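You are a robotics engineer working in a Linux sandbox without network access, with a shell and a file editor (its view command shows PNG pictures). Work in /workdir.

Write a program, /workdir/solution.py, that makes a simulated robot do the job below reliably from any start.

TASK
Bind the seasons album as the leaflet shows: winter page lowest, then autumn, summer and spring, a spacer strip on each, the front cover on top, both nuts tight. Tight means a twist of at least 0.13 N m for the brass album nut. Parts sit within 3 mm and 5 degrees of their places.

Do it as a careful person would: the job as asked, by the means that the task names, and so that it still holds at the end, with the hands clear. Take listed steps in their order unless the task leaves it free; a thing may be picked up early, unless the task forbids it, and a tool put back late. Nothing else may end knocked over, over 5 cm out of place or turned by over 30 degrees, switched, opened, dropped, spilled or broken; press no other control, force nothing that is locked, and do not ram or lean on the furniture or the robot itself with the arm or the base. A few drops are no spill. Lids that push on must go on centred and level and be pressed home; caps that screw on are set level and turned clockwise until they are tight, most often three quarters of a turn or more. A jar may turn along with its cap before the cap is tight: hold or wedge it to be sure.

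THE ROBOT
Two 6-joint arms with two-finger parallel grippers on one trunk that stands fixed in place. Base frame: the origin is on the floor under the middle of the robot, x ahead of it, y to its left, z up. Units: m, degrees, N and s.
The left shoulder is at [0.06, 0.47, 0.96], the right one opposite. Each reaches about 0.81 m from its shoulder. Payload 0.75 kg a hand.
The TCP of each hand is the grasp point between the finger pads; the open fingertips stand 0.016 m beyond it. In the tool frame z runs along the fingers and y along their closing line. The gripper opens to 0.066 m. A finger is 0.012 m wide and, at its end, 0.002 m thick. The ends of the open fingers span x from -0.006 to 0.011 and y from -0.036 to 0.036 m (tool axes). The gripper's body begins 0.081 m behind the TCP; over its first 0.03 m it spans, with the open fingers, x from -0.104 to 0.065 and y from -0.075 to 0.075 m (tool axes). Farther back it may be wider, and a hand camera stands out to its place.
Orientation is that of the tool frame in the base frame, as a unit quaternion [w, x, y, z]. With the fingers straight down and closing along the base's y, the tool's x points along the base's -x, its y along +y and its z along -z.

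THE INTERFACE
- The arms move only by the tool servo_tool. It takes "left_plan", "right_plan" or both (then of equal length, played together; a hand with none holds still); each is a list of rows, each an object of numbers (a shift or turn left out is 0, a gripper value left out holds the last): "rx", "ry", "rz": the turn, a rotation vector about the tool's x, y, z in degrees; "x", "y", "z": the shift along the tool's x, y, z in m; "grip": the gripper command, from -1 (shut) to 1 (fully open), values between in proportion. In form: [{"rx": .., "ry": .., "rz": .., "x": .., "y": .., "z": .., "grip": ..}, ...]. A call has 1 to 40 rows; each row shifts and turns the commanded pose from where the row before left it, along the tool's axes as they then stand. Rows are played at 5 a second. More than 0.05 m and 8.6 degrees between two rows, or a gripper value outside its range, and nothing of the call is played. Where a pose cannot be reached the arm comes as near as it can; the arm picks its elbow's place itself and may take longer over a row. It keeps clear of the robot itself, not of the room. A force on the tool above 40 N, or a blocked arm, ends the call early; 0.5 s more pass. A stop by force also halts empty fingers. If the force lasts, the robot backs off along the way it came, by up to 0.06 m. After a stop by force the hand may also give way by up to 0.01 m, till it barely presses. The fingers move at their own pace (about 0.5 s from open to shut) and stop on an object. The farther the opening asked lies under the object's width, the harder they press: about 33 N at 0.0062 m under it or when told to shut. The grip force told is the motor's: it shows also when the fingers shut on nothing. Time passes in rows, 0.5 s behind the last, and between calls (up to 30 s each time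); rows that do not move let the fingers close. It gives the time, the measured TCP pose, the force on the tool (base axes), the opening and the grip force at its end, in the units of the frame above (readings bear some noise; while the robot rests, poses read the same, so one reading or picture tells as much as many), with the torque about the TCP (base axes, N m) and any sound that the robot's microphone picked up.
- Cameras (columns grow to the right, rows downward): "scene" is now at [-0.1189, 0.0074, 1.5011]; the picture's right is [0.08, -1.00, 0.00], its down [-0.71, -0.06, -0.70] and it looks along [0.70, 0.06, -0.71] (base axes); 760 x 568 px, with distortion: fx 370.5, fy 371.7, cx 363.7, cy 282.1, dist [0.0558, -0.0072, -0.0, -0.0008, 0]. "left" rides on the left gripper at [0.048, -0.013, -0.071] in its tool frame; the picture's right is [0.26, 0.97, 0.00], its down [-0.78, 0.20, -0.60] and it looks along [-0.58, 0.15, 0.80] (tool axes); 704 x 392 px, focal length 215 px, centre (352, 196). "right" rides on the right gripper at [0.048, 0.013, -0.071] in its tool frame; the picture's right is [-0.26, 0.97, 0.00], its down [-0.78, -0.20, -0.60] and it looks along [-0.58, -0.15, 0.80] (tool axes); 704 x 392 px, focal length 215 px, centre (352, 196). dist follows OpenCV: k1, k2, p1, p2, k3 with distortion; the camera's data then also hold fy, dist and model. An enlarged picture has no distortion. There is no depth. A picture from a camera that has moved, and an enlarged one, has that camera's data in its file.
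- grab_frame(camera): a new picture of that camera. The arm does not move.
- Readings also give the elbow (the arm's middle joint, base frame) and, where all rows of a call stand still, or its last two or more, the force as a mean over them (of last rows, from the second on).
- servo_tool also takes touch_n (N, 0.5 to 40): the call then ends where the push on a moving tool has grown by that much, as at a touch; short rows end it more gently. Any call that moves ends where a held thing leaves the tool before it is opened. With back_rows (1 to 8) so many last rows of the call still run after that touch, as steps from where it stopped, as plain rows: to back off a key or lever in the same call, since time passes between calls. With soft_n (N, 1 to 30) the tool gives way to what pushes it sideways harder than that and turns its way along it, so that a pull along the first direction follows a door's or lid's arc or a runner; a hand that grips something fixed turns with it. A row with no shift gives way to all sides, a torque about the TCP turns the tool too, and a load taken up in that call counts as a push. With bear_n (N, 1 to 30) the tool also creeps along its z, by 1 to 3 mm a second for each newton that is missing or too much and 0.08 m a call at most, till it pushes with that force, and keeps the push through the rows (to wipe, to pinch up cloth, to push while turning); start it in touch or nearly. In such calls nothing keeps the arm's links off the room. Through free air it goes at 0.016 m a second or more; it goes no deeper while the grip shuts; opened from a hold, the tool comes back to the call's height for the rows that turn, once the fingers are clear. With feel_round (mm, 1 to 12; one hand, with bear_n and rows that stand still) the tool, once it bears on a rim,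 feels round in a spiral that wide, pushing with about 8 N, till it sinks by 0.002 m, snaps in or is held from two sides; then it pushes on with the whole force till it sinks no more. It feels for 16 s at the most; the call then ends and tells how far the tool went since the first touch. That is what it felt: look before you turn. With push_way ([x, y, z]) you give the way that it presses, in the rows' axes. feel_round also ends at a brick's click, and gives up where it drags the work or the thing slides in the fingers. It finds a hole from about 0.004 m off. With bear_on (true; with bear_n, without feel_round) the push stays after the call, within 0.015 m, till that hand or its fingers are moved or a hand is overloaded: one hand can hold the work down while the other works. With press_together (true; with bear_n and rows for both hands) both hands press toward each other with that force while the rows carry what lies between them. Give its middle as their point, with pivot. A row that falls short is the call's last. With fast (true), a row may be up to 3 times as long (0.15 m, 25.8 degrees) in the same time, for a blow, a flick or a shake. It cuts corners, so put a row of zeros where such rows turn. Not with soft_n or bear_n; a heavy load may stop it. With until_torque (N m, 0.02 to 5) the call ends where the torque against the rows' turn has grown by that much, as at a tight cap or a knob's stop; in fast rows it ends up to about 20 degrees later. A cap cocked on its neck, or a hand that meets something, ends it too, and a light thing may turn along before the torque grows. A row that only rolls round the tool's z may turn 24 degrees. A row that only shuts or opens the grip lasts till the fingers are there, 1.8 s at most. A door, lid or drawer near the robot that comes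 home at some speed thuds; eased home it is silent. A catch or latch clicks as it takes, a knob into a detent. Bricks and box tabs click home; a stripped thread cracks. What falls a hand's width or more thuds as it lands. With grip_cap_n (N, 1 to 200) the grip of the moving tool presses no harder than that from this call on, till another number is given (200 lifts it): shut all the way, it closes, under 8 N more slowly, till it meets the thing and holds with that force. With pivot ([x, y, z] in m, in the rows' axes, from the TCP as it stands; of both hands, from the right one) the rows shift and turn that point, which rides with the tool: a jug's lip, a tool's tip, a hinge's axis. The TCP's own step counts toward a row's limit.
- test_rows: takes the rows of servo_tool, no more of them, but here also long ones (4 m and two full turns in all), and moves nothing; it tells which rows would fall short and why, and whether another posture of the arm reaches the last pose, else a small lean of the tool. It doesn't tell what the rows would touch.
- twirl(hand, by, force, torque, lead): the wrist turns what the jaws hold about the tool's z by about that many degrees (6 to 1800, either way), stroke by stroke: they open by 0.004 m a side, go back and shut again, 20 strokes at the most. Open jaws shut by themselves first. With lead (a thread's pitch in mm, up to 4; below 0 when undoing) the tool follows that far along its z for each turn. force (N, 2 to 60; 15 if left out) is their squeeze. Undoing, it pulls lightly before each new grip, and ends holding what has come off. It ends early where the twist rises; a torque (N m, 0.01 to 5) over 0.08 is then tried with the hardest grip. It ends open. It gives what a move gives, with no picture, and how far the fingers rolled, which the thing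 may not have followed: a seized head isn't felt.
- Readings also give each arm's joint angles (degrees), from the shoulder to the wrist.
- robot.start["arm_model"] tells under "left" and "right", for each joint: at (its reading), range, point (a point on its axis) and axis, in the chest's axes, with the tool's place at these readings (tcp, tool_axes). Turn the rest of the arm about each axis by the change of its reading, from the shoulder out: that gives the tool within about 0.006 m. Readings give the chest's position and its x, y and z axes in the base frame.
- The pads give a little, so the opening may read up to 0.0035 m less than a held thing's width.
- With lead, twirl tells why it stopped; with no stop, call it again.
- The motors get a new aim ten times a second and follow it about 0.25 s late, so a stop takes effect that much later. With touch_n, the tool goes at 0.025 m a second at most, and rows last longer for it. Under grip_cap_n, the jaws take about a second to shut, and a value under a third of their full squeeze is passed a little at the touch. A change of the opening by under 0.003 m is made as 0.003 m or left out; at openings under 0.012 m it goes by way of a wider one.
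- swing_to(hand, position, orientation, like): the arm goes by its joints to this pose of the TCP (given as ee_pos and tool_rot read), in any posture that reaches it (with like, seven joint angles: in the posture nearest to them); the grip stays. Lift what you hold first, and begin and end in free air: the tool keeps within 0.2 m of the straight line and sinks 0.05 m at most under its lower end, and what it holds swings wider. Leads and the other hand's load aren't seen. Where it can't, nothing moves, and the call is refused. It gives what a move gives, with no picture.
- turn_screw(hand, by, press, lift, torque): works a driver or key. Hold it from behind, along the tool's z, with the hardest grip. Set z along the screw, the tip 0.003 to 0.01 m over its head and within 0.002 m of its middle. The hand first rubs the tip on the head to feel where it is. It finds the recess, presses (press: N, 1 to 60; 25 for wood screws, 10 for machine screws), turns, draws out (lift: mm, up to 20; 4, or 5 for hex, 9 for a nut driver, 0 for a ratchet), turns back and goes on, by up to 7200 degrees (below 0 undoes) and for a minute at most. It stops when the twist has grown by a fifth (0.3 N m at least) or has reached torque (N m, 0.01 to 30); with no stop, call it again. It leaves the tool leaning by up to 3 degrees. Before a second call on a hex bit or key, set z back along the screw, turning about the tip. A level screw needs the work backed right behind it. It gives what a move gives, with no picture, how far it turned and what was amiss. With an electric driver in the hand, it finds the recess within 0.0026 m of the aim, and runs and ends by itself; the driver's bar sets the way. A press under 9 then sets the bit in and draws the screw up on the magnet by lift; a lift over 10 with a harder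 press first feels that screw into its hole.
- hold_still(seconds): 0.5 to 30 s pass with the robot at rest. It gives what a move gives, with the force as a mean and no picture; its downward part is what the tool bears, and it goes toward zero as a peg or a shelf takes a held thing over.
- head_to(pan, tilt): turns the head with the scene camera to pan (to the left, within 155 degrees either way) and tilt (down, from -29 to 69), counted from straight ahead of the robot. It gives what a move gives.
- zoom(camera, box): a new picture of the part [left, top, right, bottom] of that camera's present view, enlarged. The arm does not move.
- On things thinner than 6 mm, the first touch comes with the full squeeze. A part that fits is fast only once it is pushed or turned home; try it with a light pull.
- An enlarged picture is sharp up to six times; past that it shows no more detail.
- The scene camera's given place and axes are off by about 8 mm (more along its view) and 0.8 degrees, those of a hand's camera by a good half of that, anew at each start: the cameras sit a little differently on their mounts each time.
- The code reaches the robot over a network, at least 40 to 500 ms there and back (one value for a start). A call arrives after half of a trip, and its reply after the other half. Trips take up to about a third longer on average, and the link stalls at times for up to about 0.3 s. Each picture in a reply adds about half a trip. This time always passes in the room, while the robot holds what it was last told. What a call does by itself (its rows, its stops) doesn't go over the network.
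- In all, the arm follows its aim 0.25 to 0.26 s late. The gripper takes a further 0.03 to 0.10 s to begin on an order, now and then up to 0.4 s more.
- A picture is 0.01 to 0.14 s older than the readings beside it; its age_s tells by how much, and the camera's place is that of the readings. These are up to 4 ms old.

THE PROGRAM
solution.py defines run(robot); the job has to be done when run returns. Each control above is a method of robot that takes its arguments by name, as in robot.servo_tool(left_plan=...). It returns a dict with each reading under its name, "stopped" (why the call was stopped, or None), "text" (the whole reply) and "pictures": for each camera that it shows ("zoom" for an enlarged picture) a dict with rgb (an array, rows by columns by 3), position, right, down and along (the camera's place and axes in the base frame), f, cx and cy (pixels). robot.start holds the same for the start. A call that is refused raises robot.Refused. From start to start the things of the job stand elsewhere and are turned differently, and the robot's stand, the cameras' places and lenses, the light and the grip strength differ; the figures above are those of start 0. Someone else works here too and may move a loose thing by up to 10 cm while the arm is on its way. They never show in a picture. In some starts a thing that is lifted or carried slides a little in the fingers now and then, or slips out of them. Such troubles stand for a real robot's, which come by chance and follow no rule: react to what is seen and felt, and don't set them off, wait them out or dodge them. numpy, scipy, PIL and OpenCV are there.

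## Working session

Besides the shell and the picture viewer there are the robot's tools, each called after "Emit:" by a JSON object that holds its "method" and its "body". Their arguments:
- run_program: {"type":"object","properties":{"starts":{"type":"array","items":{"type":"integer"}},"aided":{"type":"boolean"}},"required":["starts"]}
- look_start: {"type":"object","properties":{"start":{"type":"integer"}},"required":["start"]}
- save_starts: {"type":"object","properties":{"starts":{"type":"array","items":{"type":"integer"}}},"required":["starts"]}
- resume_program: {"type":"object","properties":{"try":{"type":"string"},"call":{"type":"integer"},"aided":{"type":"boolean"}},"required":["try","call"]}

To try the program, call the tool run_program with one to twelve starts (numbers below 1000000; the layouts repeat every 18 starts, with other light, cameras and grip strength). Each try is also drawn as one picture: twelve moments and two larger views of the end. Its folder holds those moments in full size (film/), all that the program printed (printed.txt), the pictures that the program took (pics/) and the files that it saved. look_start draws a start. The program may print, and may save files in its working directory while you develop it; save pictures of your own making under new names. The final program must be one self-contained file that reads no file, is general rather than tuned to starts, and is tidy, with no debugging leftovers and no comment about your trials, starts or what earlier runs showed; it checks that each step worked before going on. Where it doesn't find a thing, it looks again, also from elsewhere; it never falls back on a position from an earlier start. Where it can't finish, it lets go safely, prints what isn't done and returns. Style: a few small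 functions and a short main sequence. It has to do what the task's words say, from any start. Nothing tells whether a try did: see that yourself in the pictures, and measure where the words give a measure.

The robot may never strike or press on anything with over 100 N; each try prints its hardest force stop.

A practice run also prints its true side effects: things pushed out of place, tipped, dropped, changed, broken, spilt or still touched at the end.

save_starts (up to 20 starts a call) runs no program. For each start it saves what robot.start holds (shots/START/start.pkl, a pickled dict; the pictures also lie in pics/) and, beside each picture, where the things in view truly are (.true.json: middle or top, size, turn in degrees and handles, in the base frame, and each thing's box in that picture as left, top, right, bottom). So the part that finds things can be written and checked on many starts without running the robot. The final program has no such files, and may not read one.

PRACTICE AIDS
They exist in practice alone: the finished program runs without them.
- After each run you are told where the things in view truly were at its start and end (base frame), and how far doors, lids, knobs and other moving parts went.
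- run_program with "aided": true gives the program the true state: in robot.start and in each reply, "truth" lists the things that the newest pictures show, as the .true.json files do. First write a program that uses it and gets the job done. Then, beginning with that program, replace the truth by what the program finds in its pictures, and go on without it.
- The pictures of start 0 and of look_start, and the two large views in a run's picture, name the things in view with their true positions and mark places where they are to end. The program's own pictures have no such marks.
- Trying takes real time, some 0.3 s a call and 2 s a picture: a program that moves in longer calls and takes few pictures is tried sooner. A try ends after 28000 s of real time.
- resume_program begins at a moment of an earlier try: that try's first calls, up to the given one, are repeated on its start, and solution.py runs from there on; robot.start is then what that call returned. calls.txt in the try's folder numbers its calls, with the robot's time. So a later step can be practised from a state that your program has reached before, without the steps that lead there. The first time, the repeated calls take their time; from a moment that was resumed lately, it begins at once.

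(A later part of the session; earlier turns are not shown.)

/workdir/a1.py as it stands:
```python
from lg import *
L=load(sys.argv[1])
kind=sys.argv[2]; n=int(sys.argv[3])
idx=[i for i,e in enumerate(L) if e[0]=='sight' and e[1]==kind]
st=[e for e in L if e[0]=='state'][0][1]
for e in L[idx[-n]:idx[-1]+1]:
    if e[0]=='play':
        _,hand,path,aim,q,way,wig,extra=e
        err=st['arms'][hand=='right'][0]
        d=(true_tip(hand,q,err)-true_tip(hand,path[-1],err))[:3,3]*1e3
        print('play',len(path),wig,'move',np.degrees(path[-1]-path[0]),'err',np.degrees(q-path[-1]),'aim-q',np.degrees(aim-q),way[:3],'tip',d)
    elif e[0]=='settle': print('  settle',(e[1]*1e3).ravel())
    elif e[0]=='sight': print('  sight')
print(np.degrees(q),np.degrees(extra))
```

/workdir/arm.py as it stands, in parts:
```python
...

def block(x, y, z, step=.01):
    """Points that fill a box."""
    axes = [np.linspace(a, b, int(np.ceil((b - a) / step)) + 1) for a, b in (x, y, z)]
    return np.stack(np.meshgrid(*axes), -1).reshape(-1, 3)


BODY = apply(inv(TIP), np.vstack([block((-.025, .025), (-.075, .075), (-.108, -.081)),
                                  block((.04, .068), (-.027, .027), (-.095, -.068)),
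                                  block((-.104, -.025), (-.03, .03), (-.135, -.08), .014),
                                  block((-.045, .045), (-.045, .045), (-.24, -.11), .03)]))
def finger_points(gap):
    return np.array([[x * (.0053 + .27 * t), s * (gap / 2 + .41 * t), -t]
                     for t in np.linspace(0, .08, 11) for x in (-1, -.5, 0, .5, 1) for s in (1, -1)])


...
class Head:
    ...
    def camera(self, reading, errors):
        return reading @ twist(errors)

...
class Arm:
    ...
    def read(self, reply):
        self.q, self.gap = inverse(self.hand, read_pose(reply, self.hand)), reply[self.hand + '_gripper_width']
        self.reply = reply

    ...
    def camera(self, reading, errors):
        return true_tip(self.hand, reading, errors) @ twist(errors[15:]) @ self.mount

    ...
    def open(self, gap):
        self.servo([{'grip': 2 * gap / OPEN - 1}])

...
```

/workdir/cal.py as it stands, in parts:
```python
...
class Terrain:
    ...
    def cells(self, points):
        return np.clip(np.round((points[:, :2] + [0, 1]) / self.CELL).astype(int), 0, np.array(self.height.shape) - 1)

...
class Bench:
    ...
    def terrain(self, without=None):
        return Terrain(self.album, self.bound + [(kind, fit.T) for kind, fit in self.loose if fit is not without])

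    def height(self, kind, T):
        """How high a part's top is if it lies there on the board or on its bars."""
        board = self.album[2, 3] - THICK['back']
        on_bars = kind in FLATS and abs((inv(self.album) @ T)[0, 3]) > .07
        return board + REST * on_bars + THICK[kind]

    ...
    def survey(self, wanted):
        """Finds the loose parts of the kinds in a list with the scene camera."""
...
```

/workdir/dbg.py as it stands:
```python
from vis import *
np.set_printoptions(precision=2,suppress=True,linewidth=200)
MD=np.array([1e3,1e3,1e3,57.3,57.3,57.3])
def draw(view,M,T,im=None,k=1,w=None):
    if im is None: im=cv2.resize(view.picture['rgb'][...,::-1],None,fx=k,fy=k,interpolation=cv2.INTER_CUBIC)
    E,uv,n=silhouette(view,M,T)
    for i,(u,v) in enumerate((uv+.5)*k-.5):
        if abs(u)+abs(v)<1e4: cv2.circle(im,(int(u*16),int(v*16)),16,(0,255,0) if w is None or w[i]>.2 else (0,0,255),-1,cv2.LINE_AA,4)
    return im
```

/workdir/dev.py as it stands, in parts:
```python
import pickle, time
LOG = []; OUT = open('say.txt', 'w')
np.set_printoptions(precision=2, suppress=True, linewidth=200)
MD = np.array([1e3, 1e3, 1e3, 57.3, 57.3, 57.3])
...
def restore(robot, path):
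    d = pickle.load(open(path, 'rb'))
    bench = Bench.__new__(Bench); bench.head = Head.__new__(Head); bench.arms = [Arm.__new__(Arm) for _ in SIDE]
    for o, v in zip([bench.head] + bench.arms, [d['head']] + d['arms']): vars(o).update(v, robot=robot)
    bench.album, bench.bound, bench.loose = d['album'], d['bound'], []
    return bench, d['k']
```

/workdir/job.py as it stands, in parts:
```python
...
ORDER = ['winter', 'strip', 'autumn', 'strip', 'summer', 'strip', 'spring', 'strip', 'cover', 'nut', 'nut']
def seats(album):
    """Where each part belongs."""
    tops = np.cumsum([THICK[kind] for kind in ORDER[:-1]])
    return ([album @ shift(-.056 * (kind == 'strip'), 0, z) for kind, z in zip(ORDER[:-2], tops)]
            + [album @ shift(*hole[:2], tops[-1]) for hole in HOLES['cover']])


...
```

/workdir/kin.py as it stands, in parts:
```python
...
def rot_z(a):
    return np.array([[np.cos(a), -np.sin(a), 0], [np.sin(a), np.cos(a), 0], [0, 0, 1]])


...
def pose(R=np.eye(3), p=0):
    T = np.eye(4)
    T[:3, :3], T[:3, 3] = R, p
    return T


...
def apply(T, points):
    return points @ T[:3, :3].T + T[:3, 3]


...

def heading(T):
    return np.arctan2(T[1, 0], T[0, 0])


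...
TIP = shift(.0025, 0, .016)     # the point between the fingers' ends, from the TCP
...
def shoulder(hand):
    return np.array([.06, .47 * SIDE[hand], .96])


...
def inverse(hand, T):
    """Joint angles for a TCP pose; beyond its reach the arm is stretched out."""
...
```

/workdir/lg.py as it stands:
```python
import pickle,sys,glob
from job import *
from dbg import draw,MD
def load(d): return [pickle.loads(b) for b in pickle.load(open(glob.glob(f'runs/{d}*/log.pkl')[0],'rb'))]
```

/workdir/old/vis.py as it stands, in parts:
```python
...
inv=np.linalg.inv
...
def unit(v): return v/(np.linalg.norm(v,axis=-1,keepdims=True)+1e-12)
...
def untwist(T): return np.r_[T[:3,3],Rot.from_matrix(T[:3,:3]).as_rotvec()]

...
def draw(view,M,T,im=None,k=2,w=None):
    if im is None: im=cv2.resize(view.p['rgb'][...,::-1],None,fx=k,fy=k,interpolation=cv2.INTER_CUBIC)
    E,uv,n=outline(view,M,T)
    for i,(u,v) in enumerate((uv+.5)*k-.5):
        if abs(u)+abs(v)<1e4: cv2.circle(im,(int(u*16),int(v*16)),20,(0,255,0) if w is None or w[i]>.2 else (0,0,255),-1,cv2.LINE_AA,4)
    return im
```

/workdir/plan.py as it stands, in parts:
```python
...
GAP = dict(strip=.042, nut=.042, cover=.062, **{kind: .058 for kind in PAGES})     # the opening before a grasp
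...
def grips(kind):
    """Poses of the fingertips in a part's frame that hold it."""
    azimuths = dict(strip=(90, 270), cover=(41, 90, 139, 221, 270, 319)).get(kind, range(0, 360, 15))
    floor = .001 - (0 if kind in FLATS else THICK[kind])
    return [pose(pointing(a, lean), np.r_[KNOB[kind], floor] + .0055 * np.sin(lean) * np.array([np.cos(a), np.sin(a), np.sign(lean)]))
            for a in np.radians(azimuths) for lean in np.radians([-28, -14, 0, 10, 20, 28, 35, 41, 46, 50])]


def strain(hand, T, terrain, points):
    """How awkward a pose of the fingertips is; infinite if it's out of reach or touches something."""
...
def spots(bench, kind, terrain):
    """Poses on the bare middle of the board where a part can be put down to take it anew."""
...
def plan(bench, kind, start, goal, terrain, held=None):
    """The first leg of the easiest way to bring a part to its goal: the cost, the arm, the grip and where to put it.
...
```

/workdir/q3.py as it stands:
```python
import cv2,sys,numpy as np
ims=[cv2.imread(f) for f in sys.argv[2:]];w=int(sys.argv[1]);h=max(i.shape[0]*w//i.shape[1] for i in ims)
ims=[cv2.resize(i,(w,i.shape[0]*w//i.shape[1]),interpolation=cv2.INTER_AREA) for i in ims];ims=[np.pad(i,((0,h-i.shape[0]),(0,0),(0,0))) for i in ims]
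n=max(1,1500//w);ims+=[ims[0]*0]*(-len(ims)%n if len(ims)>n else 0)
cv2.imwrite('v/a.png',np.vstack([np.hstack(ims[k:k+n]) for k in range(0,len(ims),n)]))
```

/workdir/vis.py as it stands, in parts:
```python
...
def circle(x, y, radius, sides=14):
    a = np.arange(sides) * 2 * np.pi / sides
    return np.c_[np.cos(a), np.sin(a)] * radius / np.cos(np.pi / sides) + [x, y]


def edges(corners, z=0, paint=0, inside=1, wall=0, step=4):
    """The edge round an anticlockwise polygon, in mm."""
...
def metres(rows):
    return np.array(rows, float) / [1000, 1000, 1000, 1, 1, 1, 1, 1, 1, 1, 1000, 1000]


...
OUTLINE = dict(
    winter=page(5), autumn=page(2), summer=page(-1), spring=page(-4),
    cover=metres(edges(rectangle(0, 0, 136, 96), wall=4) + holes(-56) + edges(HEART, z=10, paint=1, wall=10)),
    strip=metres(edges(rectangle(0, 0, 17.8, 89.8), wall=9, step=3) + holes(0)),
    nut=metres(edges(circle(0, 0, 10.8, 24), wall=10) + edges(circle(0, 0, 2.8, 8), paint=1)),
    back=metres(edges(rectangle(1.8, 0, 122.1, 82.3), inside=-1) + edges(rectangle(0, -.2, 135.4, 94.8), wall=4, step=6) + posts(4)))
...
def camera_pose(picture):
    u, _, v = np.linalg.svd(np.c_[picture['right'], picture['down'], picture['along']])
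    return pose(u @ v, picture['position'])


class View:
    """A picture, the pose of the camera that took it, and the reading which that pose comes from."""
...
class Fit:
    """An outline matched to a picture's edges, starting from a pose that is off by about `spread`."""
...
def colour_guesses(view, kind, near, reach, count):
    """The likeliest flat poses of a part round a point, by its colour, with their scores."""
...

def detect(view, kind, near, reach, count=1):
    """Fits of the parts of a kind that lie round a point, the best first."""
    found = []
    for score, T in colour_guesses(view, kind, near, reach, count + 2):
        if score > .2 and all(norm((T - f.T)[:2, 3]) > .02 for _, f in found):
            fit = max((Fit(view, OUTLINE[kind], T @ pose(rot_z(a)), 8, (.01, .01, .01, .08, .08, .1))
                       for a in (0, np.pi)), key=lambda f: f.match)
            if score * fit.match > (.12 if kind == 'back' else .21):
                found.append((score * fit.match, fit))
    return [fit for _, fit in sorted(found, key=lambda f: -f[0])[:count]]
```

Emit:
{"method": "run_program", "body": {"starts": [0,4,5]}}

```text
start 0: the program ran to its end; ended at 198 s after 66 calls; force stops 0; side effects: none; picture: runs/022_start0/film.png
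truly, at the start (base frame, m): winter page middle [0.494, 0.385, 0.763], turned -90.0 degrees; spacer strip middle [0.606, -0.085, 0.753], turned -90.0 degrees; autumn page middle [0.606, 0.22, 0.763], turned -90.0 degrees; spacer strip middle [0.606, -0.14, 0.753], turned -90.0 degrees; summer page middle [0.606, 0.385, 0.763], turned -90.0 degrees; spacer strip middle [0.606, -0.195, 0.753], turned -90.0 degrees; spring page middle [0.494, -0.12, 0.763], turned -90.0 degrees; spacer strip middle [0.606, -0.25, 0.753], turned -90.0 degrees; album front cover middle [0.477, 0.161, 0.763], turned 97.0 degrees; brass album nut middle [0.504, -0.24, 0.754], turned -90.0 degrees; brass album nut middle [0.492, -0.288, 0.754], turned 77.0 degrees; album board middle [0.546, 0.05, 0.748], turned -90.0 degrees; album back cover middle [0.606, 0.05, 0.782], turned -90.0 degrees
truly, at the end (base frame, m): winter page middle [0.494, 0.385, 0.763], turned -90.0 degrees; spacer strip middle [0.606, -0.085, 0.753], turned -90.0 degrees; autumn page middle [0.606, 0.22, 0.763], turned -90.0 degrees; spacer strip middle [0.606, -0.14, 0.753], turned -90.0 degrees; summer page middle [0.606, 0.385, 0.763], turned -90.0 degrees; spacer strip middle [0.606, -0.195, 0.753], turned -90.0 degrees; spring page middle [0.494, -0.12, 0.763], turned -90.0 degrees; spacer strip middle [0.606, -0.25, 0.753], turned -90.0 degrees; album front cover middle [0.477, 0.161, 0.763], turned 97.0 degrees; brass album nut middle [0.504, -0.24, 0.754], turned -90.0 degrees; brass album nut middle [0.492, -0.288, 0.754], turned 77.0 degrees; album board middle [0.546, 0.05, 0.748], turned -90.0 degrees; album back cover middle [0.606, 0.05, 0.782], turned -90.0 degrees; album leaflet middle [0.774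, 0.11, 0.876], turned -90.0 degrees; craft mat middle [0.77, 0.07, 0.741], turned -90.0 degrees; half-made scrapbook page middle [0.54, -0.645, 0.74], its own corners [[0.456, -0.58, 0.74], [0.475, -0.729, 0.74], [0.624, -0.71, 0.74], [0.605, -0.561, 0.74]], 100% lying open
far False [-41.83  20.22  99.88   0.71  44.39  -2.15]
0 0.57 1.3 10 mean [-0.05  0.08 -0.02  0.05 -0.12 -0.04  0.11 -0.52 -0.45] sd [0.14 0.38 0.21 0.07 0.17 0.14 1.04 0.97 2.38]
0.35 0.57 1.3 10 mean [-0.03  0.03  0.01 -0.01 -0.35 -0.02  0.67 -1.04  0.13] sd [0.1  0.33 0.16 0.2  0.13 0.15 0.92 0.71 2.53]
0.6 0.57 1.3 10 mean [ 0.06 -0.08  0.21 -0.08 -0.51  0.14  0.69 -0.28  0.04] sd [0.08 0.26 0.13 0.16 0.19 0.16 0.66 0.92 2.1 ]
0.5 0.7 3.1 10 mean [ 0.02 -0.09  0.27  0.12 -0.57 -0.02  0.69 -0.05 -0.14] sd [0.11 0.3  0.19 0.16 0.15 0.14 1.04 0.98 2.16]
1.0 1.2 3.1 10 mean [-0.   -0.01  0.29  0.06 -0.68 -0.03  0.63 -0.4  -0.78] sd [0.13 0.22 0.16 0.2  0.23 0.22 0.78 0.94 1.82]
0.6 0.8 2.1 10 mean [ 0.02 -0.14  0.36 -0.03 -0.47 -0.07 -0.17  0.21 -0.29] sd [0.06 0.3  0.21 0.14 0.16 0.09 0.9  0.75 1.94]
0.45 0.6 1.6 16 mean [-0.03 -0.05  0.23 -0.15 -0.3   0.07 -0.64 -0.35 -0.52] sd [0.05 0.28 0.09 0.2  0.13 0.17 0.51 0.64 2.49]

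start 4: the program ran to its end; ended at 178 s after 66 calls; force stops 0; side effects: none; picture: runs/022_start4/film.png
truly, at the start (base frame, m): winter page middle [0.444, 0.285, 0.763], turned -90.0 degrees; spacer strip middle [0.556, -0.185, 0.753], turned -90.0 degrees; autumn page middle [0.556, 0.12, 0.763], turned -90.0 degrees; spacer strip middle [0.556, -0.24, 0.753], turned -90.0 degrees; summer page middle [0.556, 0.285, 0.763], turned -90.0 degrees; spacer strip middle [0.556, -0.295, 0.753], turned -90.0 degrees; spring page middle [0.444, -0.22, 0.763], turned -90.0 degrees; spacer strip middle [0.556, -0.35, 0.753], turned -90.0 degrees; album front cover middle [0.444, 0.12, 0.764], turned -90.0 degrees; brass album nut middle [0.436, -0.344, 0.754], turned 14.0 degrees; brass album nut middle [0.454, -0.4, 0.754], turned -90.0 degrees; album board middle [0.496, -0.05, 0.748], turned -90.0 degrees; album back cover middle [0.556, -0.05, 0.782], turned -90.0 degrees; album leaflet middle [0.724, 0.01, 0.876], turned -90.0 degrees; ink pad middle [0.72, 0.37, 0.748], turned -90.0 degrees; craft mat middle [0.72, -0.03, 0.741], turned -90.0 degrees
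truly, at the end (base frame, m): winter page middle [0.444, 0.285, 0.763], turned -90.0 degrees; spacer strip middle [0.556, -0.185, 0.753], turned -90.0 degrees; autumn page middle [0.556, 0.12, 0.763], turned -90.0 degrees; spacer strip middle [0.556, -0.24, 0.753], turned -90.0 degrees; summer page middle [0.556, 0.285, 0.763], turned -90.0 degrees; spacer strip middle [0.556, -0.295, 0.753], turned -90.0 degrees; spring page middle [0.444, -0.22, 0.763], turned -90.0 degrees; spacer strip middle [0.556, -0.35, 0.753], turned -90.0 degrees; album front cover middle [0.444, 0.12, 0.764], turned -90.0 degrees; brass album nut middle [0.436, -0.344, 0.754], turned 14.0 degrees; brass album nut middle [0.454, -0.4, 0.754], turned -90.0 degrees; album leaflet middle [0.724, 0.01, 0.876], turned -90.0 degrees; album back cover middle [0.556, -0.05, 0.782], turned -90.0 degrees; album board middle [0.496, -0.05, 0.748], turned -90.0 degrees; craft mat middle [0.72, -0.03, 0.741], turned -90.0 degrees; ink pad middle [0.72, 0.37, 0.748], turned -90.0 degrees
far True [-35.96  40.93  72.98   9.67  28.52 -14.23]
0 0.57 1.3 10 mean [-0.01  0.08  0.16  0.08 -0.27 -0.13 -0.16 -0.01 -1.35] sd [0.13 0.43 0.26 0.3  0.2  0.31 1.54 1.08 4.55]
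0.35 0.57 1.3 10 mean [-0.07 -0.07  0.25 -0.03 -0.49 -0.06 -0.37 -1.08  0.21] sd [0.05 0.41 0.24 0.28 0.24 0.19 1.23 1.14 4.62]
0.6 0.57 1.3 10 mean [ 0.03  0.04  0.21  0.09 -0.5  -0.14  0.43  0.02 -0.82] sd [0.05 0.31 0.17 0.19 0.21 0.16 0.71 0.88 3.76]
0.5 0.7 3.1 10 mean [ 0.04  0.18  0.03 -0.   -0.45  0.03  0.79 -0.35 -1.27] sd [0.13 0.39 0.28 0.19 0.3  0.29 0.77 1.59 3.41]
1.0 1.2 3.1 10 mean [ 0.04  0.08  0.16 -0.1  -0.43  0.18  0.27 -0.21 -1.02] sd [0.16 0.37 0.21 0.33 0.18 0.33 0.8  1.47 3.8 ]
0.6 0.8 2.1 10 mean [ 0.17  0.06 -0.03 -0.19 -0.39  0.31  1.7   0.51  0.39] sd [0.07 0.31 0.16 0.23 0.21 0.19 0.97 0.73 3.63]
0.45 0.6 1.6 16 mean [ 0.14  0.25 -0.14 -0.21 -0.38  0.28  1.66  0.03 -0.99] sd [0.04 0.34 0.15 0.35 0.18 0.24 1.   0.64 3.99]

start 5: the program ran to its end; ended at 184 s after 66 calls; force stops 0; side effects: none; picture: runs/022_start5/film.png
truly, at the start (base frame, m): winter page middle [0.394, 0.485, 0.763], turned -90.0 degrees; spacer strip middle [0.506, 0.015, 0.753], turned -90.0 degrees; autumn page middle [0.506, 0.32, 0.763], turned -90.0 degrees; spacer strip middle [0.506, -0.04, 0.753], turned -90.0 degrees; summer page middle [0.506, 0.485, 0.763], turned -90.0 degrees; spacer strip middle [0.506, -0.095, 0.753], turned -90.0 degrees; spring page middle [0.394, -0.02, 0.763], turned -90.0 degrees; spacer strip middle [0.506, -0.15, 0.753], turned -90.0 degrees; album front cover middle [0.394, 0.32, 0.764], turned -90.0 degrees; brass album nut middle [0.404, -0.14, 0.754], turned -90.0 degrees; brass album nut middle [0.407, -0.177, 0.754], turned -90.0 degrees; album board middle [0.446, 0.15, 0.748], turned -90.0 degrees; album back cover middle [0.506, 0.15, 0.782], turned -90.0 degrees; word stamp middle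 [0.62, -0.08, 0.777], turned -90.0 degrees; word stamp middle [0.62, -0.18, 0.777], turned -90.0 degrees; ink pad middle [0.67, 0.57, 0.748], turned -90.0 degrees
truly, at the end (base frame, m): winter page middle [0.394, 0.485, 0.763], turned -90.0 degrees; spacer strip middle [0.506, 0.015, 0.753], turned -90.0 degrees; autumn page middle [0.506, 0.32, 0.763], turned -90.0 degrees; spacer strip middle [0.506, -0.04, 0.753], turned -90.0 degrees; summer page middle [0.506, 0.485, 0.763], turned -90.0 degrees; spacer strip middle [0.506, -0.095, 0.753], turned -90.0 degrees; spring page middle [0.394, -0.02, 0.763], turned -90.0 degrees; spacer strip middle [0.506, -0.15, 0.753], turned -90.0 degrees; album front cover middle [0.394, 0.32, 0.764], turned -90.0 degrees; brass album nut middle [0.404, -0.14, 0.754], turned -90.0 degrees; brass album nut middle [0.407, -0.177, 0.754], turned -90.0 degrees; album leaflet middle [0.674, 0.21, 0.876], turned -90.0 degrees; album back cover middle [0.506, 0.15, 0.782], turned -90.0 degrees; craft mat middle [0.67, 0.17, 0.741], turned -90.0 degrees; album board middle [0.446, 0.15, 0.748], turned -90.0 degrees; card offcut middle [0.7, -0.015, 0.741], turned -168.0 degrees
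far True [-36.07  41.19  72.33   9.99  29.26 -14.37]
0 0.57 1.3 10 mean [ 0.02  0.1   0.11 -0.05 -0.28 -0.01  0.09 -0.03 -1.29] sd [0.18 0.45 0.26 0.33 0.24 0.36 1.71 1.41 4.32]
0.35 0.57 1.3 10 mean [-0.01  0.04  0.19 -0.19 -0.54  0.07  0.   -0.97 -0.6 ] sd [0.08 0.42 0.15 0.2  0.15 0.19 0.37 0.78 4.24]
0.6 0.57 1.3 10 mean [ 0.05  0.04  0.14 -0.06 -0.44  0.04  0.52 -0.15 -0.42] sd [0.05 0.35 0.2  0.23 0.25 0.18 0.54 1.08 3.53]
0.5 0.7 3.1 10 mean [ 0.12  0.02  0.21 -0.23 -0.48  0.28  0.64  0.39 -0.66] sd [0.1  0.39 0.24 0.4  0.22 0.23 1.17 1.11 2.98]
1.0 1.2 3.1 10 mean [ 0.11  0.16  0.16  0.01 -0.28  0.23  0.41  1.04 -2.36] sd [0.06 0.38 0.25 0.18 0.24 0.24 1.16 0.85 3.87]
0.6 0.8 2.1 10 mean [ 0.23 -0.07  0.12 -0.32 -0.5   0.41  1.73  0.94  1.  ] sd [0.09 0.34 0.15 0.23 0.18 0.23 0.66 1.1  3.14]
0.45 0.6 1.6 16 mean [ 0.21  0.22 -0.06 -0.34 -0.25  0.5   1.44  1.02 -1.53] sd [0.06 0.39 0.14 0.27 0.22 0.29 0.97 0.92 4.41]
```

```bash
cd /workdir && grep -E 'plan|stage|seated|TROU' runs/015_start4/say.txt | head -36 | cut -c1-120; cat > a2.py <<'EOF'
from lg import *
import json,cv2,os
from dev import restore
def pic(path):
    d=json.load(open(path[:-4]+'.json')); d['rgb']=cv2.imread(path)[...,::-1].copy(); return d
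def bench_at(run,k):
    b,_=restore(None,glob.glob(f'runs/{run}/state{k}_*')[0]); return b
def feed(b,paths):
    it=iter(paths)
    def look(point,radius):
        p=pic(next(it)); return View(p,b.head.camera(camera_pose(p),b.head.errors),camera_pose(p))
    b.head.look=look
if __name__=='__main__':
    z=sorted(glob.glob('runs/015_start5/pics/*zoom.png'))
    b=bench_at('015_start5',7); feed(b,z[-3:-1]); b.survey(ORDER[7:])
    for k,f in b.loose: print(k,f.T[:3,3]*1e3,heading(f.T)*57.3,f.match,f.seen)
    print(z[-3:])
EOF
OMP_NUM_THREADS=1 sed -i '1i from cal import *' dev.py && sed -i "s/OUT = open('say.txt', 'w')/OUT = open('say.txt', 'w')/" dev.py && python3 a2.py
```

```text
  46s #52 l plan winter 7.2 False [442.96 287.02 757.17] yaw -90 -180 lean 10 az 120
  87s #69 r plan winter 2.5 True [416.15 -18.58 749.18] yaw -180 -90 lean 20 az 150
 122s #88 r stage [ 0.3  -0.68 57.39  0.44 -0.68 57.62] stalls 0
 126s #90 r stage [ 0.91 -0.73 52.44  0.67 -0.73 52.85] stalls 0
 129s #92 r stage [-0.86  0.24 47.98 -0.65  0.25 47.5 ] stalls 0
 132s #94 r stage [-0.77 -0.59 42.08 -0.66 -0.59 42.02] stalls 0
 135s #96 r stage [-0.94 -0.55 36.21 -0.66 -0.55 36.32] stalls 0
 138s #98 r stage [ 0.   -0.29 28.13  0.07 -0.29 27.98] stalls 0
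 141s #100 r stage [-1.39  0.01 22.89 -1.28  0.01 23.1 ] stalls 0
 144s #102 r stage [ 0.13 -1.38 15.58  0.11 -1.38 15.74] stalls 0
 147s #104 r stage [-0.65 -0.72  8.57 -0.76 -0.72  8.12] stalls 0
 150s #106 r stage [-1.    0.48  0.17 -0.96  0.48 -0.06] stalls 0
 160s #111 l seated winter 0.63 [-0.96  0.47  0.06 -0.19 -0.08  0.16]
 160s #113 r plan strip 13.6 False [ 556.87 -237.6   755.19] yaw -90 0 lean 10 az 90
 191s #130 l plan strip 9.2 True [441.89 -78.08 755.18] yaw -0 90 lean 46 az -90
 228s #150 l stage [-0.67  0.55 58.   -0.13  0.64 54.68] stalls 0
 231s #152 l stage [ 0.53  1.68 51.29  1.18  1.69 50.33] stalls 0
 234s #154 l stage [-0.91 -1.27 47.41 -0.93 -1.27 48.08] stalls 0
 237s #156 l stage [-1.06 -0.96 47.45 -0.88 -0.96 47.75] stalls 1
 240s #158 l stage [-0.99 -1.53 47.19 -0.81 -1.53 47.29] stalls 2
 243s #160 l stage [-1.2  -1.61 47.19 -1.09 -1.61 47.05] stalls 3
 246s #162 l stage [-0.93 -2.18 46.98 -1.01 -2.18 46.96] stalls 4
 250s #164 l stage [-0.98 -2.31 47.04 -1.17 -2.3  46.46] stalls 5
 253s #166 l stage [-1.43 -2.47 47.1  -1.36 -2.44 45.36] stalls 6
 256s #168 l stage [-0.72 -0.26 47.55 -1.6  -0.26 47.9 ] stalls 7
 259s #170 l stage [-1.23 -1.98 44.93 -0.7  -1.97 44.47] stalls 7
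 262s #172 l stage [-1.12 -4.2  43.27 -0.26 -4.19 42.9 ] stalls 7
 265s #174 l stage [-0.48 -3.03 42.13  0.03 -3.03 42.19] stalls 8
 268s #176 l stage [-0.8  -1.9  40.9  -0.05 -1.9  40.91] stalls 9
 278s #181 l seated strip 0.63 [-0.01  0.8   0.02  0.08  0.04  0.4 ]
 278s #183 l plan autumn 7.7 False [556.26 121.92 757.19] yaw -90 -180 lean 20 az 75
 317s #203 r plan autumn 2.5 True [417.48 -16.67 749.18] yaw -180 -90 lean 20 az 150
 353s #223 r stage [-2.52 -8.64 49.5   2.76 -8.41 49.21] stalls 0
 356s #225 r stage [-1.2  -1.82 50.9   0.09 -1.77 49.03] stalls 1
 359s #227 r stage [-0.78 -2.64 51.19  0.82 -2.59 49.24] stalls 2
 362s #229 r stage [ 0.25 -1.06 50.81  1.51 -1.03 49.32] stalls 3
cover [388.25 322.8  759.08] -89.69816824503742 0.8277938759403684 1.0
strip [502.37 -37.05 756.11] 90.20997145971845 0.802653276680499 1.0
nut [ 400.7  -137.99  757.1 ] -2.3540018064137356 0.4758952664020855 1.0
nut [ 404.01 -175.04  757.1 ] 176.0782471162028 0.4702832953131387 1.0
['runs/015_start5/pics/427_zoom.png', 'runs/015_start5/pics/428_zoom.png', 'runs/015_start5/pics/429_zoom.png']
```

```bash
cd /workdir && cat > a3.py <<'EOF'
from a2 import *
z=sorted(glob.glob('runs/015_start5/pics/*zoom.png'))
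b=bench_at('015_start5',7); feed(b,z[-3:-1]); b.survey(ORDER[7:])
f=[f for k,f in b.loose if k=='strip'][0]; ter=b.terrain(f)
print(len(spots(b,'strip',ter)), b.album[:3,3])
for arm in b.arms:
    for g in grips('strip'):
        A=f.T@g;reach=norm(apply(A,np.array([-TIP[0,3],0,-.216]))-shoulder(arm.hand))
        if reach<.6:
            p=apply(A,BODY);c=p[:,2]-ter.height[tuple(ter.cells(p).T)];F=finger_points(GAP['strip']);pf=apply(A,F);cf=pf[:,2]-ter.height[tuple(ter.cells(pf).T)]
            print(arm.hand,'r %.3f'%reach,np.degrees(inverse(arm.hand,A@inv(TIP))).round(),'body %.3f'%c.min(),'f %.3f'%cf.min(),apply(inv(b.album),pf[cf.argmin()])*1e3)
EOF
OMP_NUM_THREADS=1 python3 a3.py; python3 a1.py 015_start4 strip 13 | grep -v sight | head -12 | cut -c1-230;  python3 a1.py 015_start4 strip 13 | tail -1
```

```text
54 [0.5  0.15 0.75]
left r 0.594 [-59.  72.  34.  41.  58. -77.] body 0.017 f 0.001 [210.87  -0.44  -2.87]
left r 0.589 [-60.  71.  39.  49.  55. -84.] body 0.008 f 0.001 [210.87   0.23  -2.85]
left r 0.585 [-61.  70.  41.  56.  54. -90.] body 0.001 f 0.001 [210.87   0.76  -2.84]
right r 0.551 [  52.   57.   60.  -29.   49. -112.] body 0.030 f 0.001 [210.86  -2.15  -2.9 ]
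right r 0.582 [  48.   63.   44.  -11.   64. -128.] body 0.062 f 0.001 [210.86  -3.86  -2.95]
right r 0.595 [47. 68. 33. -8. 72. 48.] body 0.049 f 0.001 [210.86  -4.31  -2.96]
right r 0.571 [ 49.  60.  50. -18.  58.  57.] body 0.051 f 0.001 [210.86  -3.15  -2.93]
right r 0.554 [ 51.  57.  59. -29.  49.  67.] body 0.039 f 0.001 [210.86  -2.15  -2.9 ]
right r 0.541 [ 53.  56.  65. -41.  45.  79.] body 0.027 f 0.001 [210.86  -1.24  -2.88]
right r 0.532 [ 55.  55.  69. -52.  43.  90.] body 0.017 f 0.001 [210.87  -0.44  -2.87]
right r 0.525 [ 56.  55.  71. -62.  42. 100.] body 0.008 f 0.001 [210.87   0.23  -2.85]
right r 0.521 [ 57.  56.  73. -69.  43. 107.] body 0.001 f 0.001 [210.87   0.76  -2.84]
play 12 0.01 move [ 0.    0.59  0.79  2.41 -1.43 -2.35] err [-0.2  -0.34 -0.21 -0.25  0.59  0.44] aim-q [ 0.   -0.48  0.11  0.67 -0.56 -0.56] [-1.  1.  1.] tip [-1.03 -1.09  4.77]
play 12 0.01 move [ 0.    0.59  0.   -0.15 -0.11 -0.11] err [-0.1  -0.43 -0.2   0.54  0.37 -0.1 ] aim-q [-0.04 -0.29  0.16 -0.04 -0.53 -0.14] [-1.  1.  1.] tip [ 1.33 -0.99  7.45]
play 12 0.01 move [ 0.    0.37  0.61  0.7  -0.57 -0.97] err [-0.14 -0.46  0.05  0.93  0.27 -0.46] aim-q [ 0.03 -0.12 -0.03 -0.59 -0.53  0.24] [-1.  1.  1.] tip [ 1.1  -0.9   7.05]
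play 12 0.01 move [ 0.    0.43  0.58  0.52 -0.88 -1.19] err [-0.03 -0.56 -0.07  0.5   0.51 -0.09] aim-q [-0.04  0.12  0.08 -0.44 -0.83  0.01] [-1.  1.  1.] tip [1.69 0.15 8.11]
play 12 0.01 move [ 0.    0.27  1.05  1.42 -0.62 -1.69] err [-0.12 -0.42 -0.19  0.4   0.19 -0.28] aim-q [ 0.06  0.14  0.21 -0.49 -0.59  0.23] [-1.  1.  1.] tip [ 0.9  -1.9   7.01]
play 12 0.01 move [-0.25  0.37  0.78  0.97 -0.15 -1.45] err [ 0.11 -0.33 -0.19  0.98 -0.07 -0.53] aim-q [-0.14  0.12  0.28 -1.18 -0.31  0.56] [-1.  1.  1.] tip [ 3.49 -0.85  7.25]
play 12 0.01 move [-0.22  0.81  0.    1.19  0.21 -1.34] err [-0.03 -0.34 -0.25  0.32  0.32  0.23] aim-q [-0.03  0.13  0.4  -0.56 -0.66 -0.04] [-1.  1.  1.] tip [ 1.53 -0.74  6.39]
play 12 0.01 move [-0.21 -0.22  3.04  4.72 -1.22 -6.05] err [ 0.09 -0.46 -0.29  0.34 -0.17  0.4 ] aim-q [-0.14 -1.34  0.48 -0.59 -0.14 -0.28] [-1. -1.  1.] tip [ 2.61 -2.07  7.98]
play 12 0.01 move [-0.29  1.61 -2.01 -1.13  1.56  1.48] err [-0.12 -0.49  0.2   1.04  0.3  -0.48] aim-q [ 0.05  0.28 -0.57 -1.28 -0.57  0.49] [-1.  1. -1.] tip [ 0.89 -0.85  7.01]
play 12 0.01 move [ 0.    0.37  1.06  1.02 -1.15 -1.63] err [-0.07 -0.3  -0.9  -0.03  1.23  0.85] aim-q [ 0.03  0.09  1.03 -0.21 -1.53 -0.71] [-1.  1.  1.] tip [2.66 0.04 9.99]
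play 12 0.01 move [-0.23 -0.24  2.32  2.56 -1.26 -3.5 ] err [ 0.33 -0.55 -0.12  0.23 -0.05 -0.21] aim-q [-0.35 -1.26  0.31 -0.47 -0.23  0.1 ] [-1. -1.  1.] tip [4.08 0.84 7.6 ]
play 12 0.01 move [ 0.    0.39  0.74  0.89 -0.66 -1.06] err [-0.05 -0.26 -0.64  0.06  0.7   0.14] aim-q [-0.07  0.06  0.83 -0.3  -0.96 -0.19] [-1.  1.  1.] tip [ 2.15 -0.82  7.87]
[ -55.03   60.34   58.09   74.83   45.86 -106.14] [ 0.1   0.46  0.46 -0.46 -0.44 -0.05]
```

```bash
cd /workdir && cat >> a3.py <<'EOF'
goal=seats(b.album)[7]
print(plan(b,'strip',f.T,goal,ter)[0])
for arm in b.arms:
    print(arm.hand,[round(float(strain(arm.hand,goal@g,ter,finger_points(GAP['strip']))),1) for g in grips('strip')])
print([ (round(float(min(strain('right',T@g,ter,finger_points(.042)) for g in grips('strip'))),1)) for T in spots(b,'strip',ter)])
EOF
OMP_NUM_THREADS=1 python3 a3.py | tail -4; ls runs/015_start4/film; ls runs/015_start4/pics | grep png | sed -n '50,66p' | tr '\n' ' '; grep -n 'zoom' runs/015_start4/calls.txt | sed -n '8,12p'
```

```text
inf
left [inf, inf, 0.1, 0.2, 0.6, 1.2, 1.9, 2.4, 2.6, 2.7, 1.6, 1.1, 1.0, 1.2, 2.0, inf, inf, inf, inf, inf]
right [inf, inf, inf, inf, inf, inf, inf, inf, inf, inf, inf, inf, inf, inf, inf, inf, inf, inf, inf, inf]
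[inf, 5.2, 2.8, 3.6, inf, inf, inf, 3.9, 1.9, 2.4, inf, inf, inf, inf, inf, inf, inf, inf, inf, inf, 4.0, inf, inf, inf, inf, 2.0, 1.7, 2.0, inf, inf, inf, 1.6, 1.1, 1.5, inf, inf, inf, inf, inf, inf, inf, inf, inf, 1.1, 0.9, 1.2, inf, inf, inf, 0.9, 0.8, 0.9, 3.0, inf]
00_0s.png
01_24s.png
02_40s.png
03_68s.png
04_96s.png
05_122s.png
06_150s.png
07_190s.png
08_228s.png
09_287s.png
10_339s.png
11_414s.png
168_left.png 178_left.png 180_left.png 182_left.png 184_left.png 187_left.png 189_left.png 191_left.png 193_left.png 195_left.png 198_left.png 200_left.png 202_left.png 204_left.png 206_left.png 212_zoom.png 213_zoom.png 69:69 88.8 s zoom
111:111 159.8 s zoom
112:112 160.0 s zoom
113:113 161.1 s zoom
129:129 191.3 s zoom
```

```bash
cd /workdir && cat >> a3.py <<'EOF'
P=finger_points(.042)
print('first',[round(float(strain('right',f.T@g,ter,P)),1) for g in grips('strip')])
print('left at spots',[ (round(float(min(strain('left',T@g,ter,P) for g in grips('strip'))),1)) for T in spots(b,'strip',ter)])
for T in spots(b,'strip',ter)[-8:-2]: print([round(float(strain('right',T@g,ter,P)),1) for g in grips('strip')])
EOF
OMP_NUM_THREADS=1 python3 a3.py | tail -8; python3 q3.py 740 runs/015_start4/pics/{178_left,195_left,206_left,212_zoom}.png
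```

```text
first [1.3, 2.0, inf, inf, inf, inf, inf, inf, inf, inf, inf, inf, inf, inf, 1.0, 0.9, 1.3, 2.0, 3.2, inf]
left at spots [0.2, 0.4, 0.3, 0.1, 0.1, 0.1, 0.2, 0.3, 0.3, 0.1, 0.1, 0.1, 0.2, 0.4, 0.3, 0.2, 0.1, 0.1, 0.3, 0.4, 0.3, 0.2, 0.1, 0.1, 0.1, 0.4, 0.3, 0.1, 0.0, 0.1, 0.2, 0.3, 0.3, 0.1, 0.1, 0.1, 0.2, 0.3, 0.2, 0.3, 0.3, 0.1, 0.1, 0.3, 0.2, 0.1, 0.0, 0.0, 0.2, 0.3, 0.2, 0.1, 0.0, 0.1]
[inf, inf, inf, inf, inf, inf, inf, inf, inf, inf, inf, inf, inf, inf, inf, inf, inf, inf, inf, inf]
[inf, inf, inf, inf, inf, inf, inf, inf, inf, inf, inf, inf, inf, inf, inf, inf, inf, inf, inf, inf]
[inf, inf, inf, inf, inf, inf, inf, inf, inf, inf, inf, inf, inf, inf, inf, inf, inf, inf, inf, inf]
[inf, inf, inf, inf, 1.4, 0.9, 1.3, 1.9, inf, inf, 1.5, inf, inf, inf, inf, inf, inf, inf, inf, inf]
[inf, inf, inf, inf, 0.8, 0.9, 2.6, inf, inf, inf, inf, inf, inf, inf, inf, inf, inf, inf, inf, inf]
[inf, inf, inf, inf, 1.2, 0.9, 1.3, 2.0, 2.9, 3.9, 1.6, inf, inf, inf, inf, inf, inf, inf, inf, inf]
```

View /workdir/v/a.png

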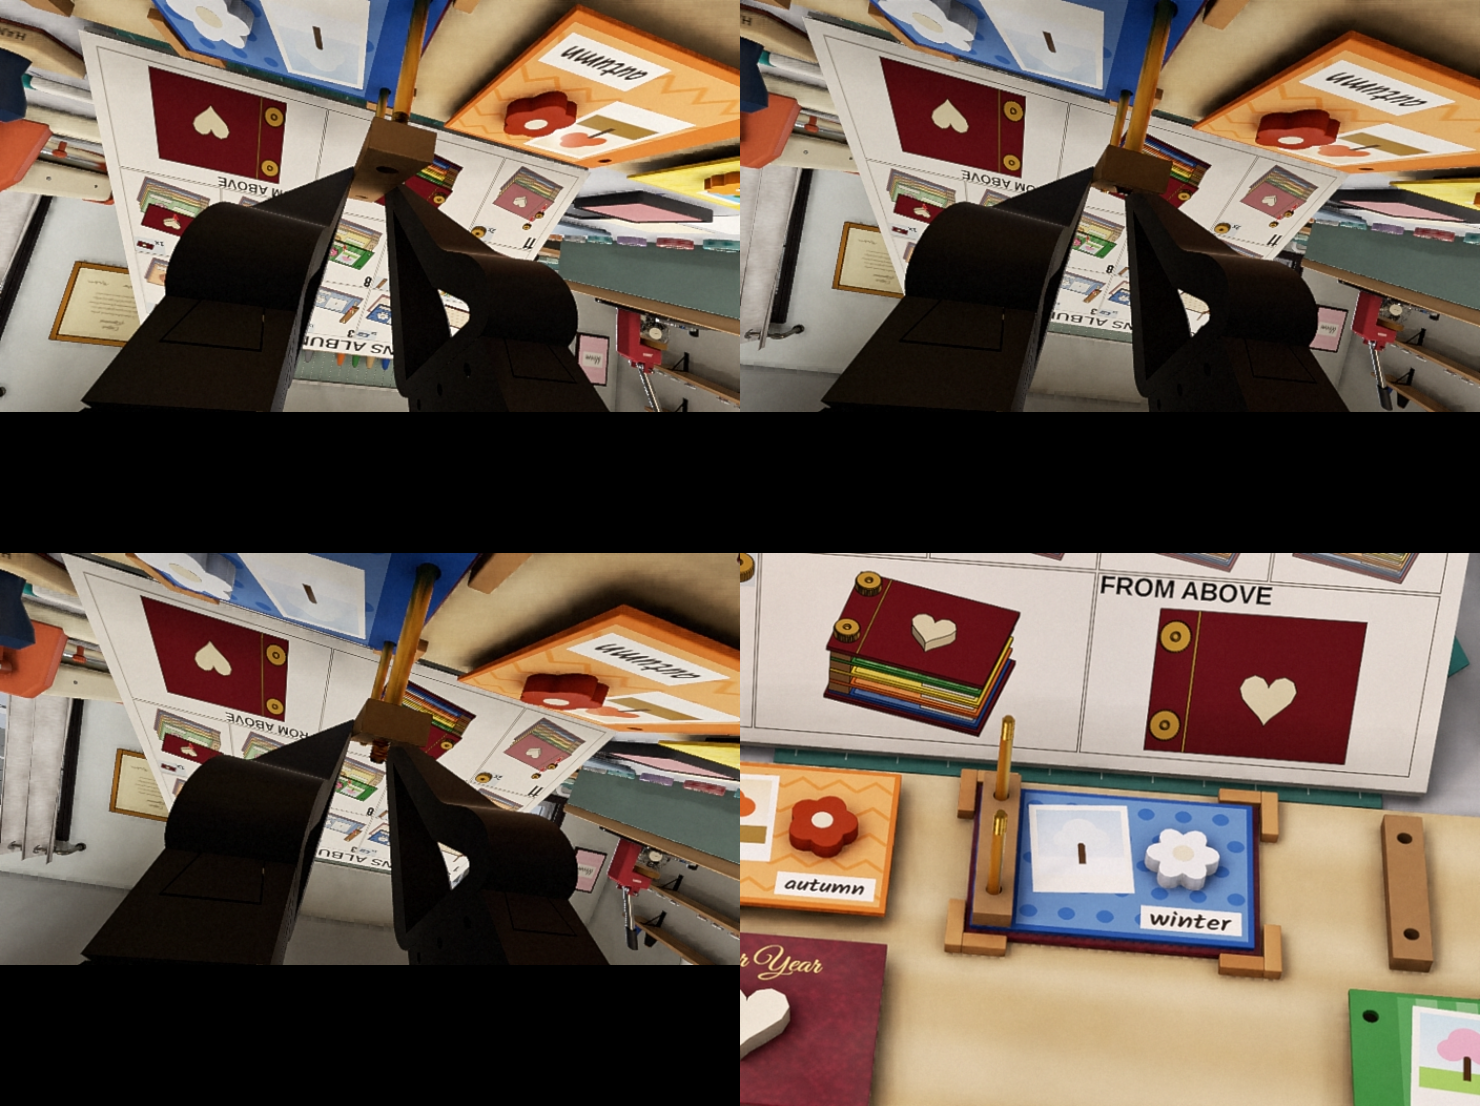

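```bash
cd /workdir && cp -r *.py old/ 2>/dev/null; python3 - <<'EOF'
s=open('vis.py').read()
s=s.replace("nut=metres(edges(circle(0, 0, 10.8, 24), wall=10) + edges(circle(0, 0, 2.8, 8), paint=1)),",
 "nut=metres(edges(circle(0, 0, 10.3, 24), z=-.5, wall=9) + edges(circle(0, 0, 3, 12), paint=1)),")
a=s.index("def detect(")
s=s[:a]+'''def tipped(view, T, slope):
    """The pose that looks most like a level one if the part slopes."""
    normal, ray = unit(T[:3, :3] @ [*slope, 1]), (T - view.T)[:3, 3]
    x = unit(T[:3, 0] - ray * (normal @ T[:3, 0]) / (normal @ ray))
    return pose(np.c_[x, np.cross(normal, x), normal], T[:3, 3])


def detect(view, kind, near, reach, count=1, askew=False):
    """Fits of the parts of a kind that lie round a point, the best first."""
    slopes = block((-.4, .4), (-.2, .2), (0, 0), .2)[:, :2] if askew else [(0, 0)]
    spread = (.03, .03, .03, .1, .1, .1) if askew else (.01, .01, .01, .08, .08, .1)
    found = []
    for score, T in colour_guesses(view, kind, near, reach, count + 2):
        if score > .2 and all(norm((T - f.T)[:2, 3]) > .02 for _, f in found):
            fit = max((Fit(view, OUTLINE[kind], tipped(view, T, slope) @ pose(rot_z(a)), 8, spread)
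                       for slope in slopes for a in (0, np.pi)), key=lambda f: f.match)
            if score * fit.match > (.12 if kind == 'back' else .21):
                found.append((score * fit.match, fit))
    return [fit for _, fit in sorted(found, key=lambda f: -f[0])[:count]]


'''
open('vis.py','w').write(s)
EOF
cat > a4.py <<'EOF'
from a2 import *
import time
ims=[]
for run,k,kind in ('015_start0',6,'spring'),('015_start4',2,'autumn'):
    z=sorted(glob.glob(f'runs/{run}/pics/*zoom.png'))
    b=bench_at(run,k); feed(b,z[-3:])
    for i in range(3):
        v=b.head.look(0,0); near=apply(b.album,np.array([[-.23,-.06,.01],[.23,-.06,.01],[0,0,.03]][i])); r=.25 if i<2 else .06
        print(run,i,[round(float(s),2) for s,T in colour_guesses(v,kind,near,r,3)])
        for ask in (False,True):
            t=time.time();F=detect(v,kind,near,r,1,ask)
            for f in F: print('  ',ask,round(f.match,2),untwist(inv(seats(b.album)[k])@f.T)*MD,round(time.time()-t,1))
        if i==2:
            im=v.picture['rgb'][...,::-1].copy()
            for f in F: im=draw(v,OUTLINE[kind],f.T,im)
            ims.append(im)
cv2.imwrite('v/a.png',np.hstack(ims))
EOF
OMP_NUM_THREADS=1 python3 a4.py
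```

```text
015_start0 0 [0.46, 0.39, 0.33]
   False 0.48 [ -4.57  60.   -43.35   1.76   3.38 -15.54] 0.2Traceback (most recent call last):
  File "/workdir/a4.py", line 11, in <module>
    t=time.time();F=detect(v,kind,near,r,1,ask)
                    ~~~~~~^^^^^^^^^^^^^^^^^^^^^
  File "/workdir/vis.py", line 223, in detect
    slopes = block((-.4, .4), (-.2, .2), (0, 0), .2)[:, :2] if askew else [(0, 0)]
             ^^^^^
NameError: name 'block' is not defined
```

View /workdir/v/a.png

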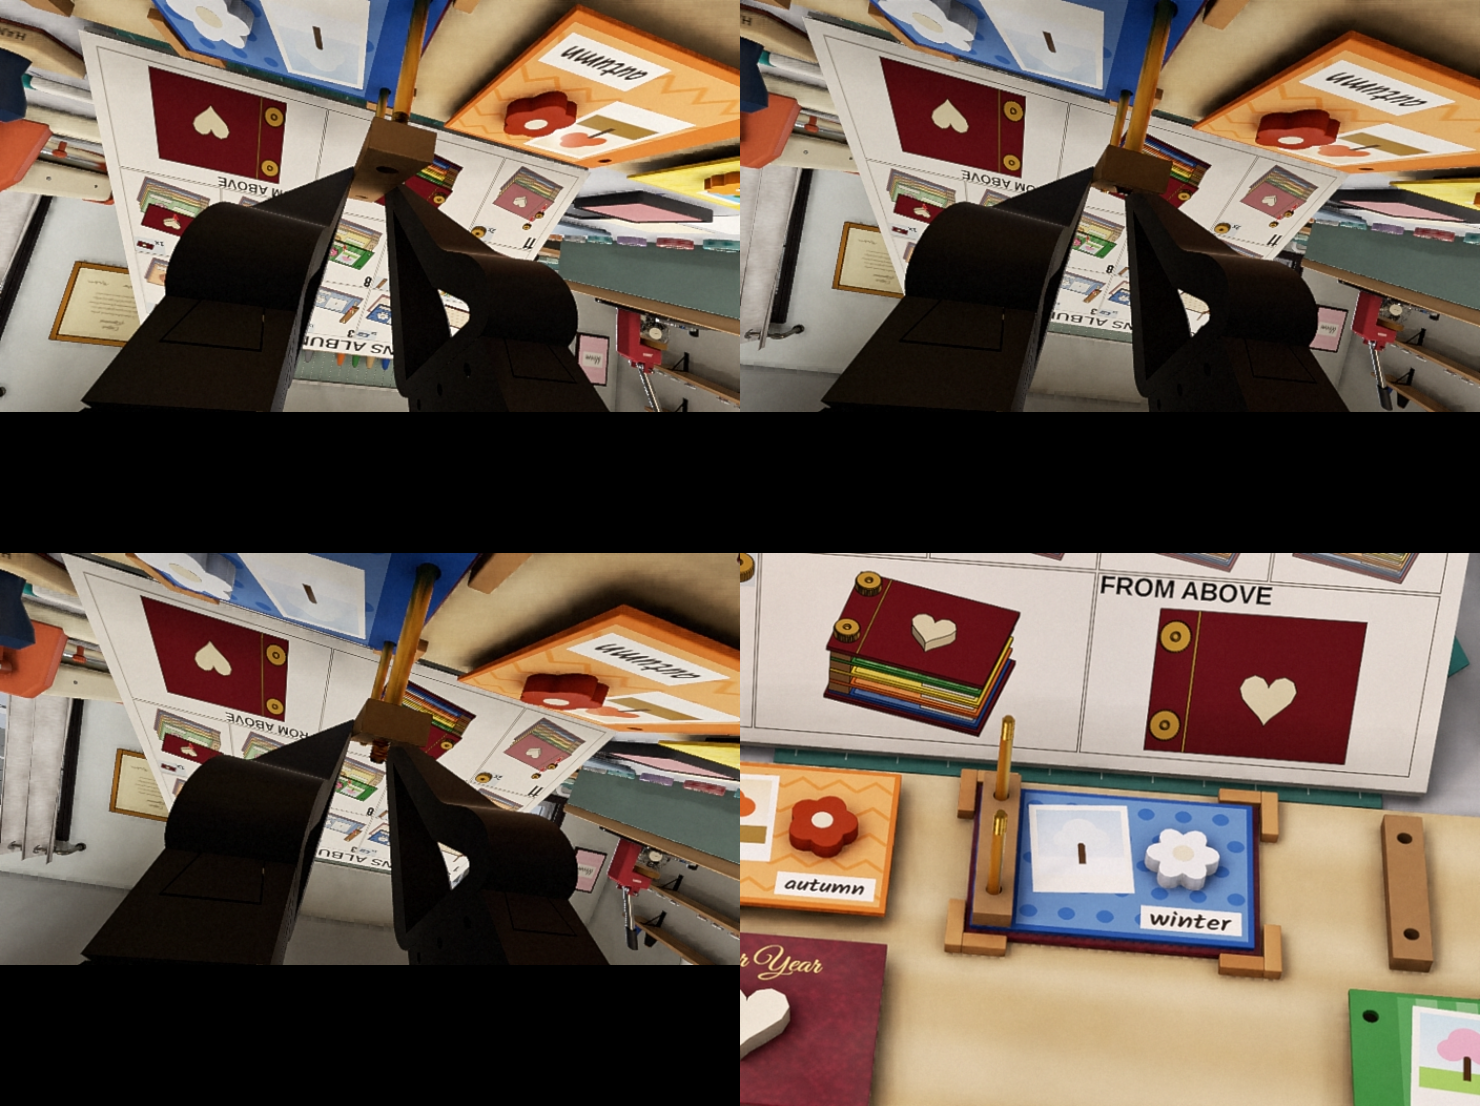

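```bash
cd /workdir && python3 - <<'EOF'
s=open('arm.py').read()
a=s.index("def block(");b=s.index("BODY =")
blk=s[a:b]
open('arm.py','w').write(s[:a]+s[b:])
k=open('kin.py').read()
k=k.replace("def heading(T):",blk+"def heading(T):")
open('kin.py','w').write(k)
EOF
OMP_NUM_THREADS=1 python3 a4.py && python3 q3.py 1000 v/a.png
```

```text
015_start0 0 [0.46, 0.39, 0.33]
   False 0.48 [ -4.57  60.   -43.35   1.76   3.38 -15.54] 0.2
   True 0.75 [ 0.04 -0.44 13.9  -1.13 14.47 -4.68] 0.6
015_start0 1 [0.56, 0.38, 0.32]
   False 0.51 [ -1.55  35.93 -21.06   0.57   8.47 -10.94] 0.2
   True 0.76 [-0.01  0.09 13.3  -1.07 14.44 -4.71] 0.6
015_start0 2 [0.55, 0.39, 0.35]
   True 0.54 [-2.41 16.54 -1.94  0.25 14.79 -4.56] 0.6
015_start4 0 [0.33, 0.31, 0.26]
   True 0.78 [-0.24 -0.9  23.51 11.55 11.21  0.84] 0.6
015_start4 1 [0.32, 0.31, 0.26]
   True 0.77 [-0.16 -0.21 22.81 11.67 11.38  0.95] 0.6
015_start4 2 [0.31, 0.25, 0.23]
```

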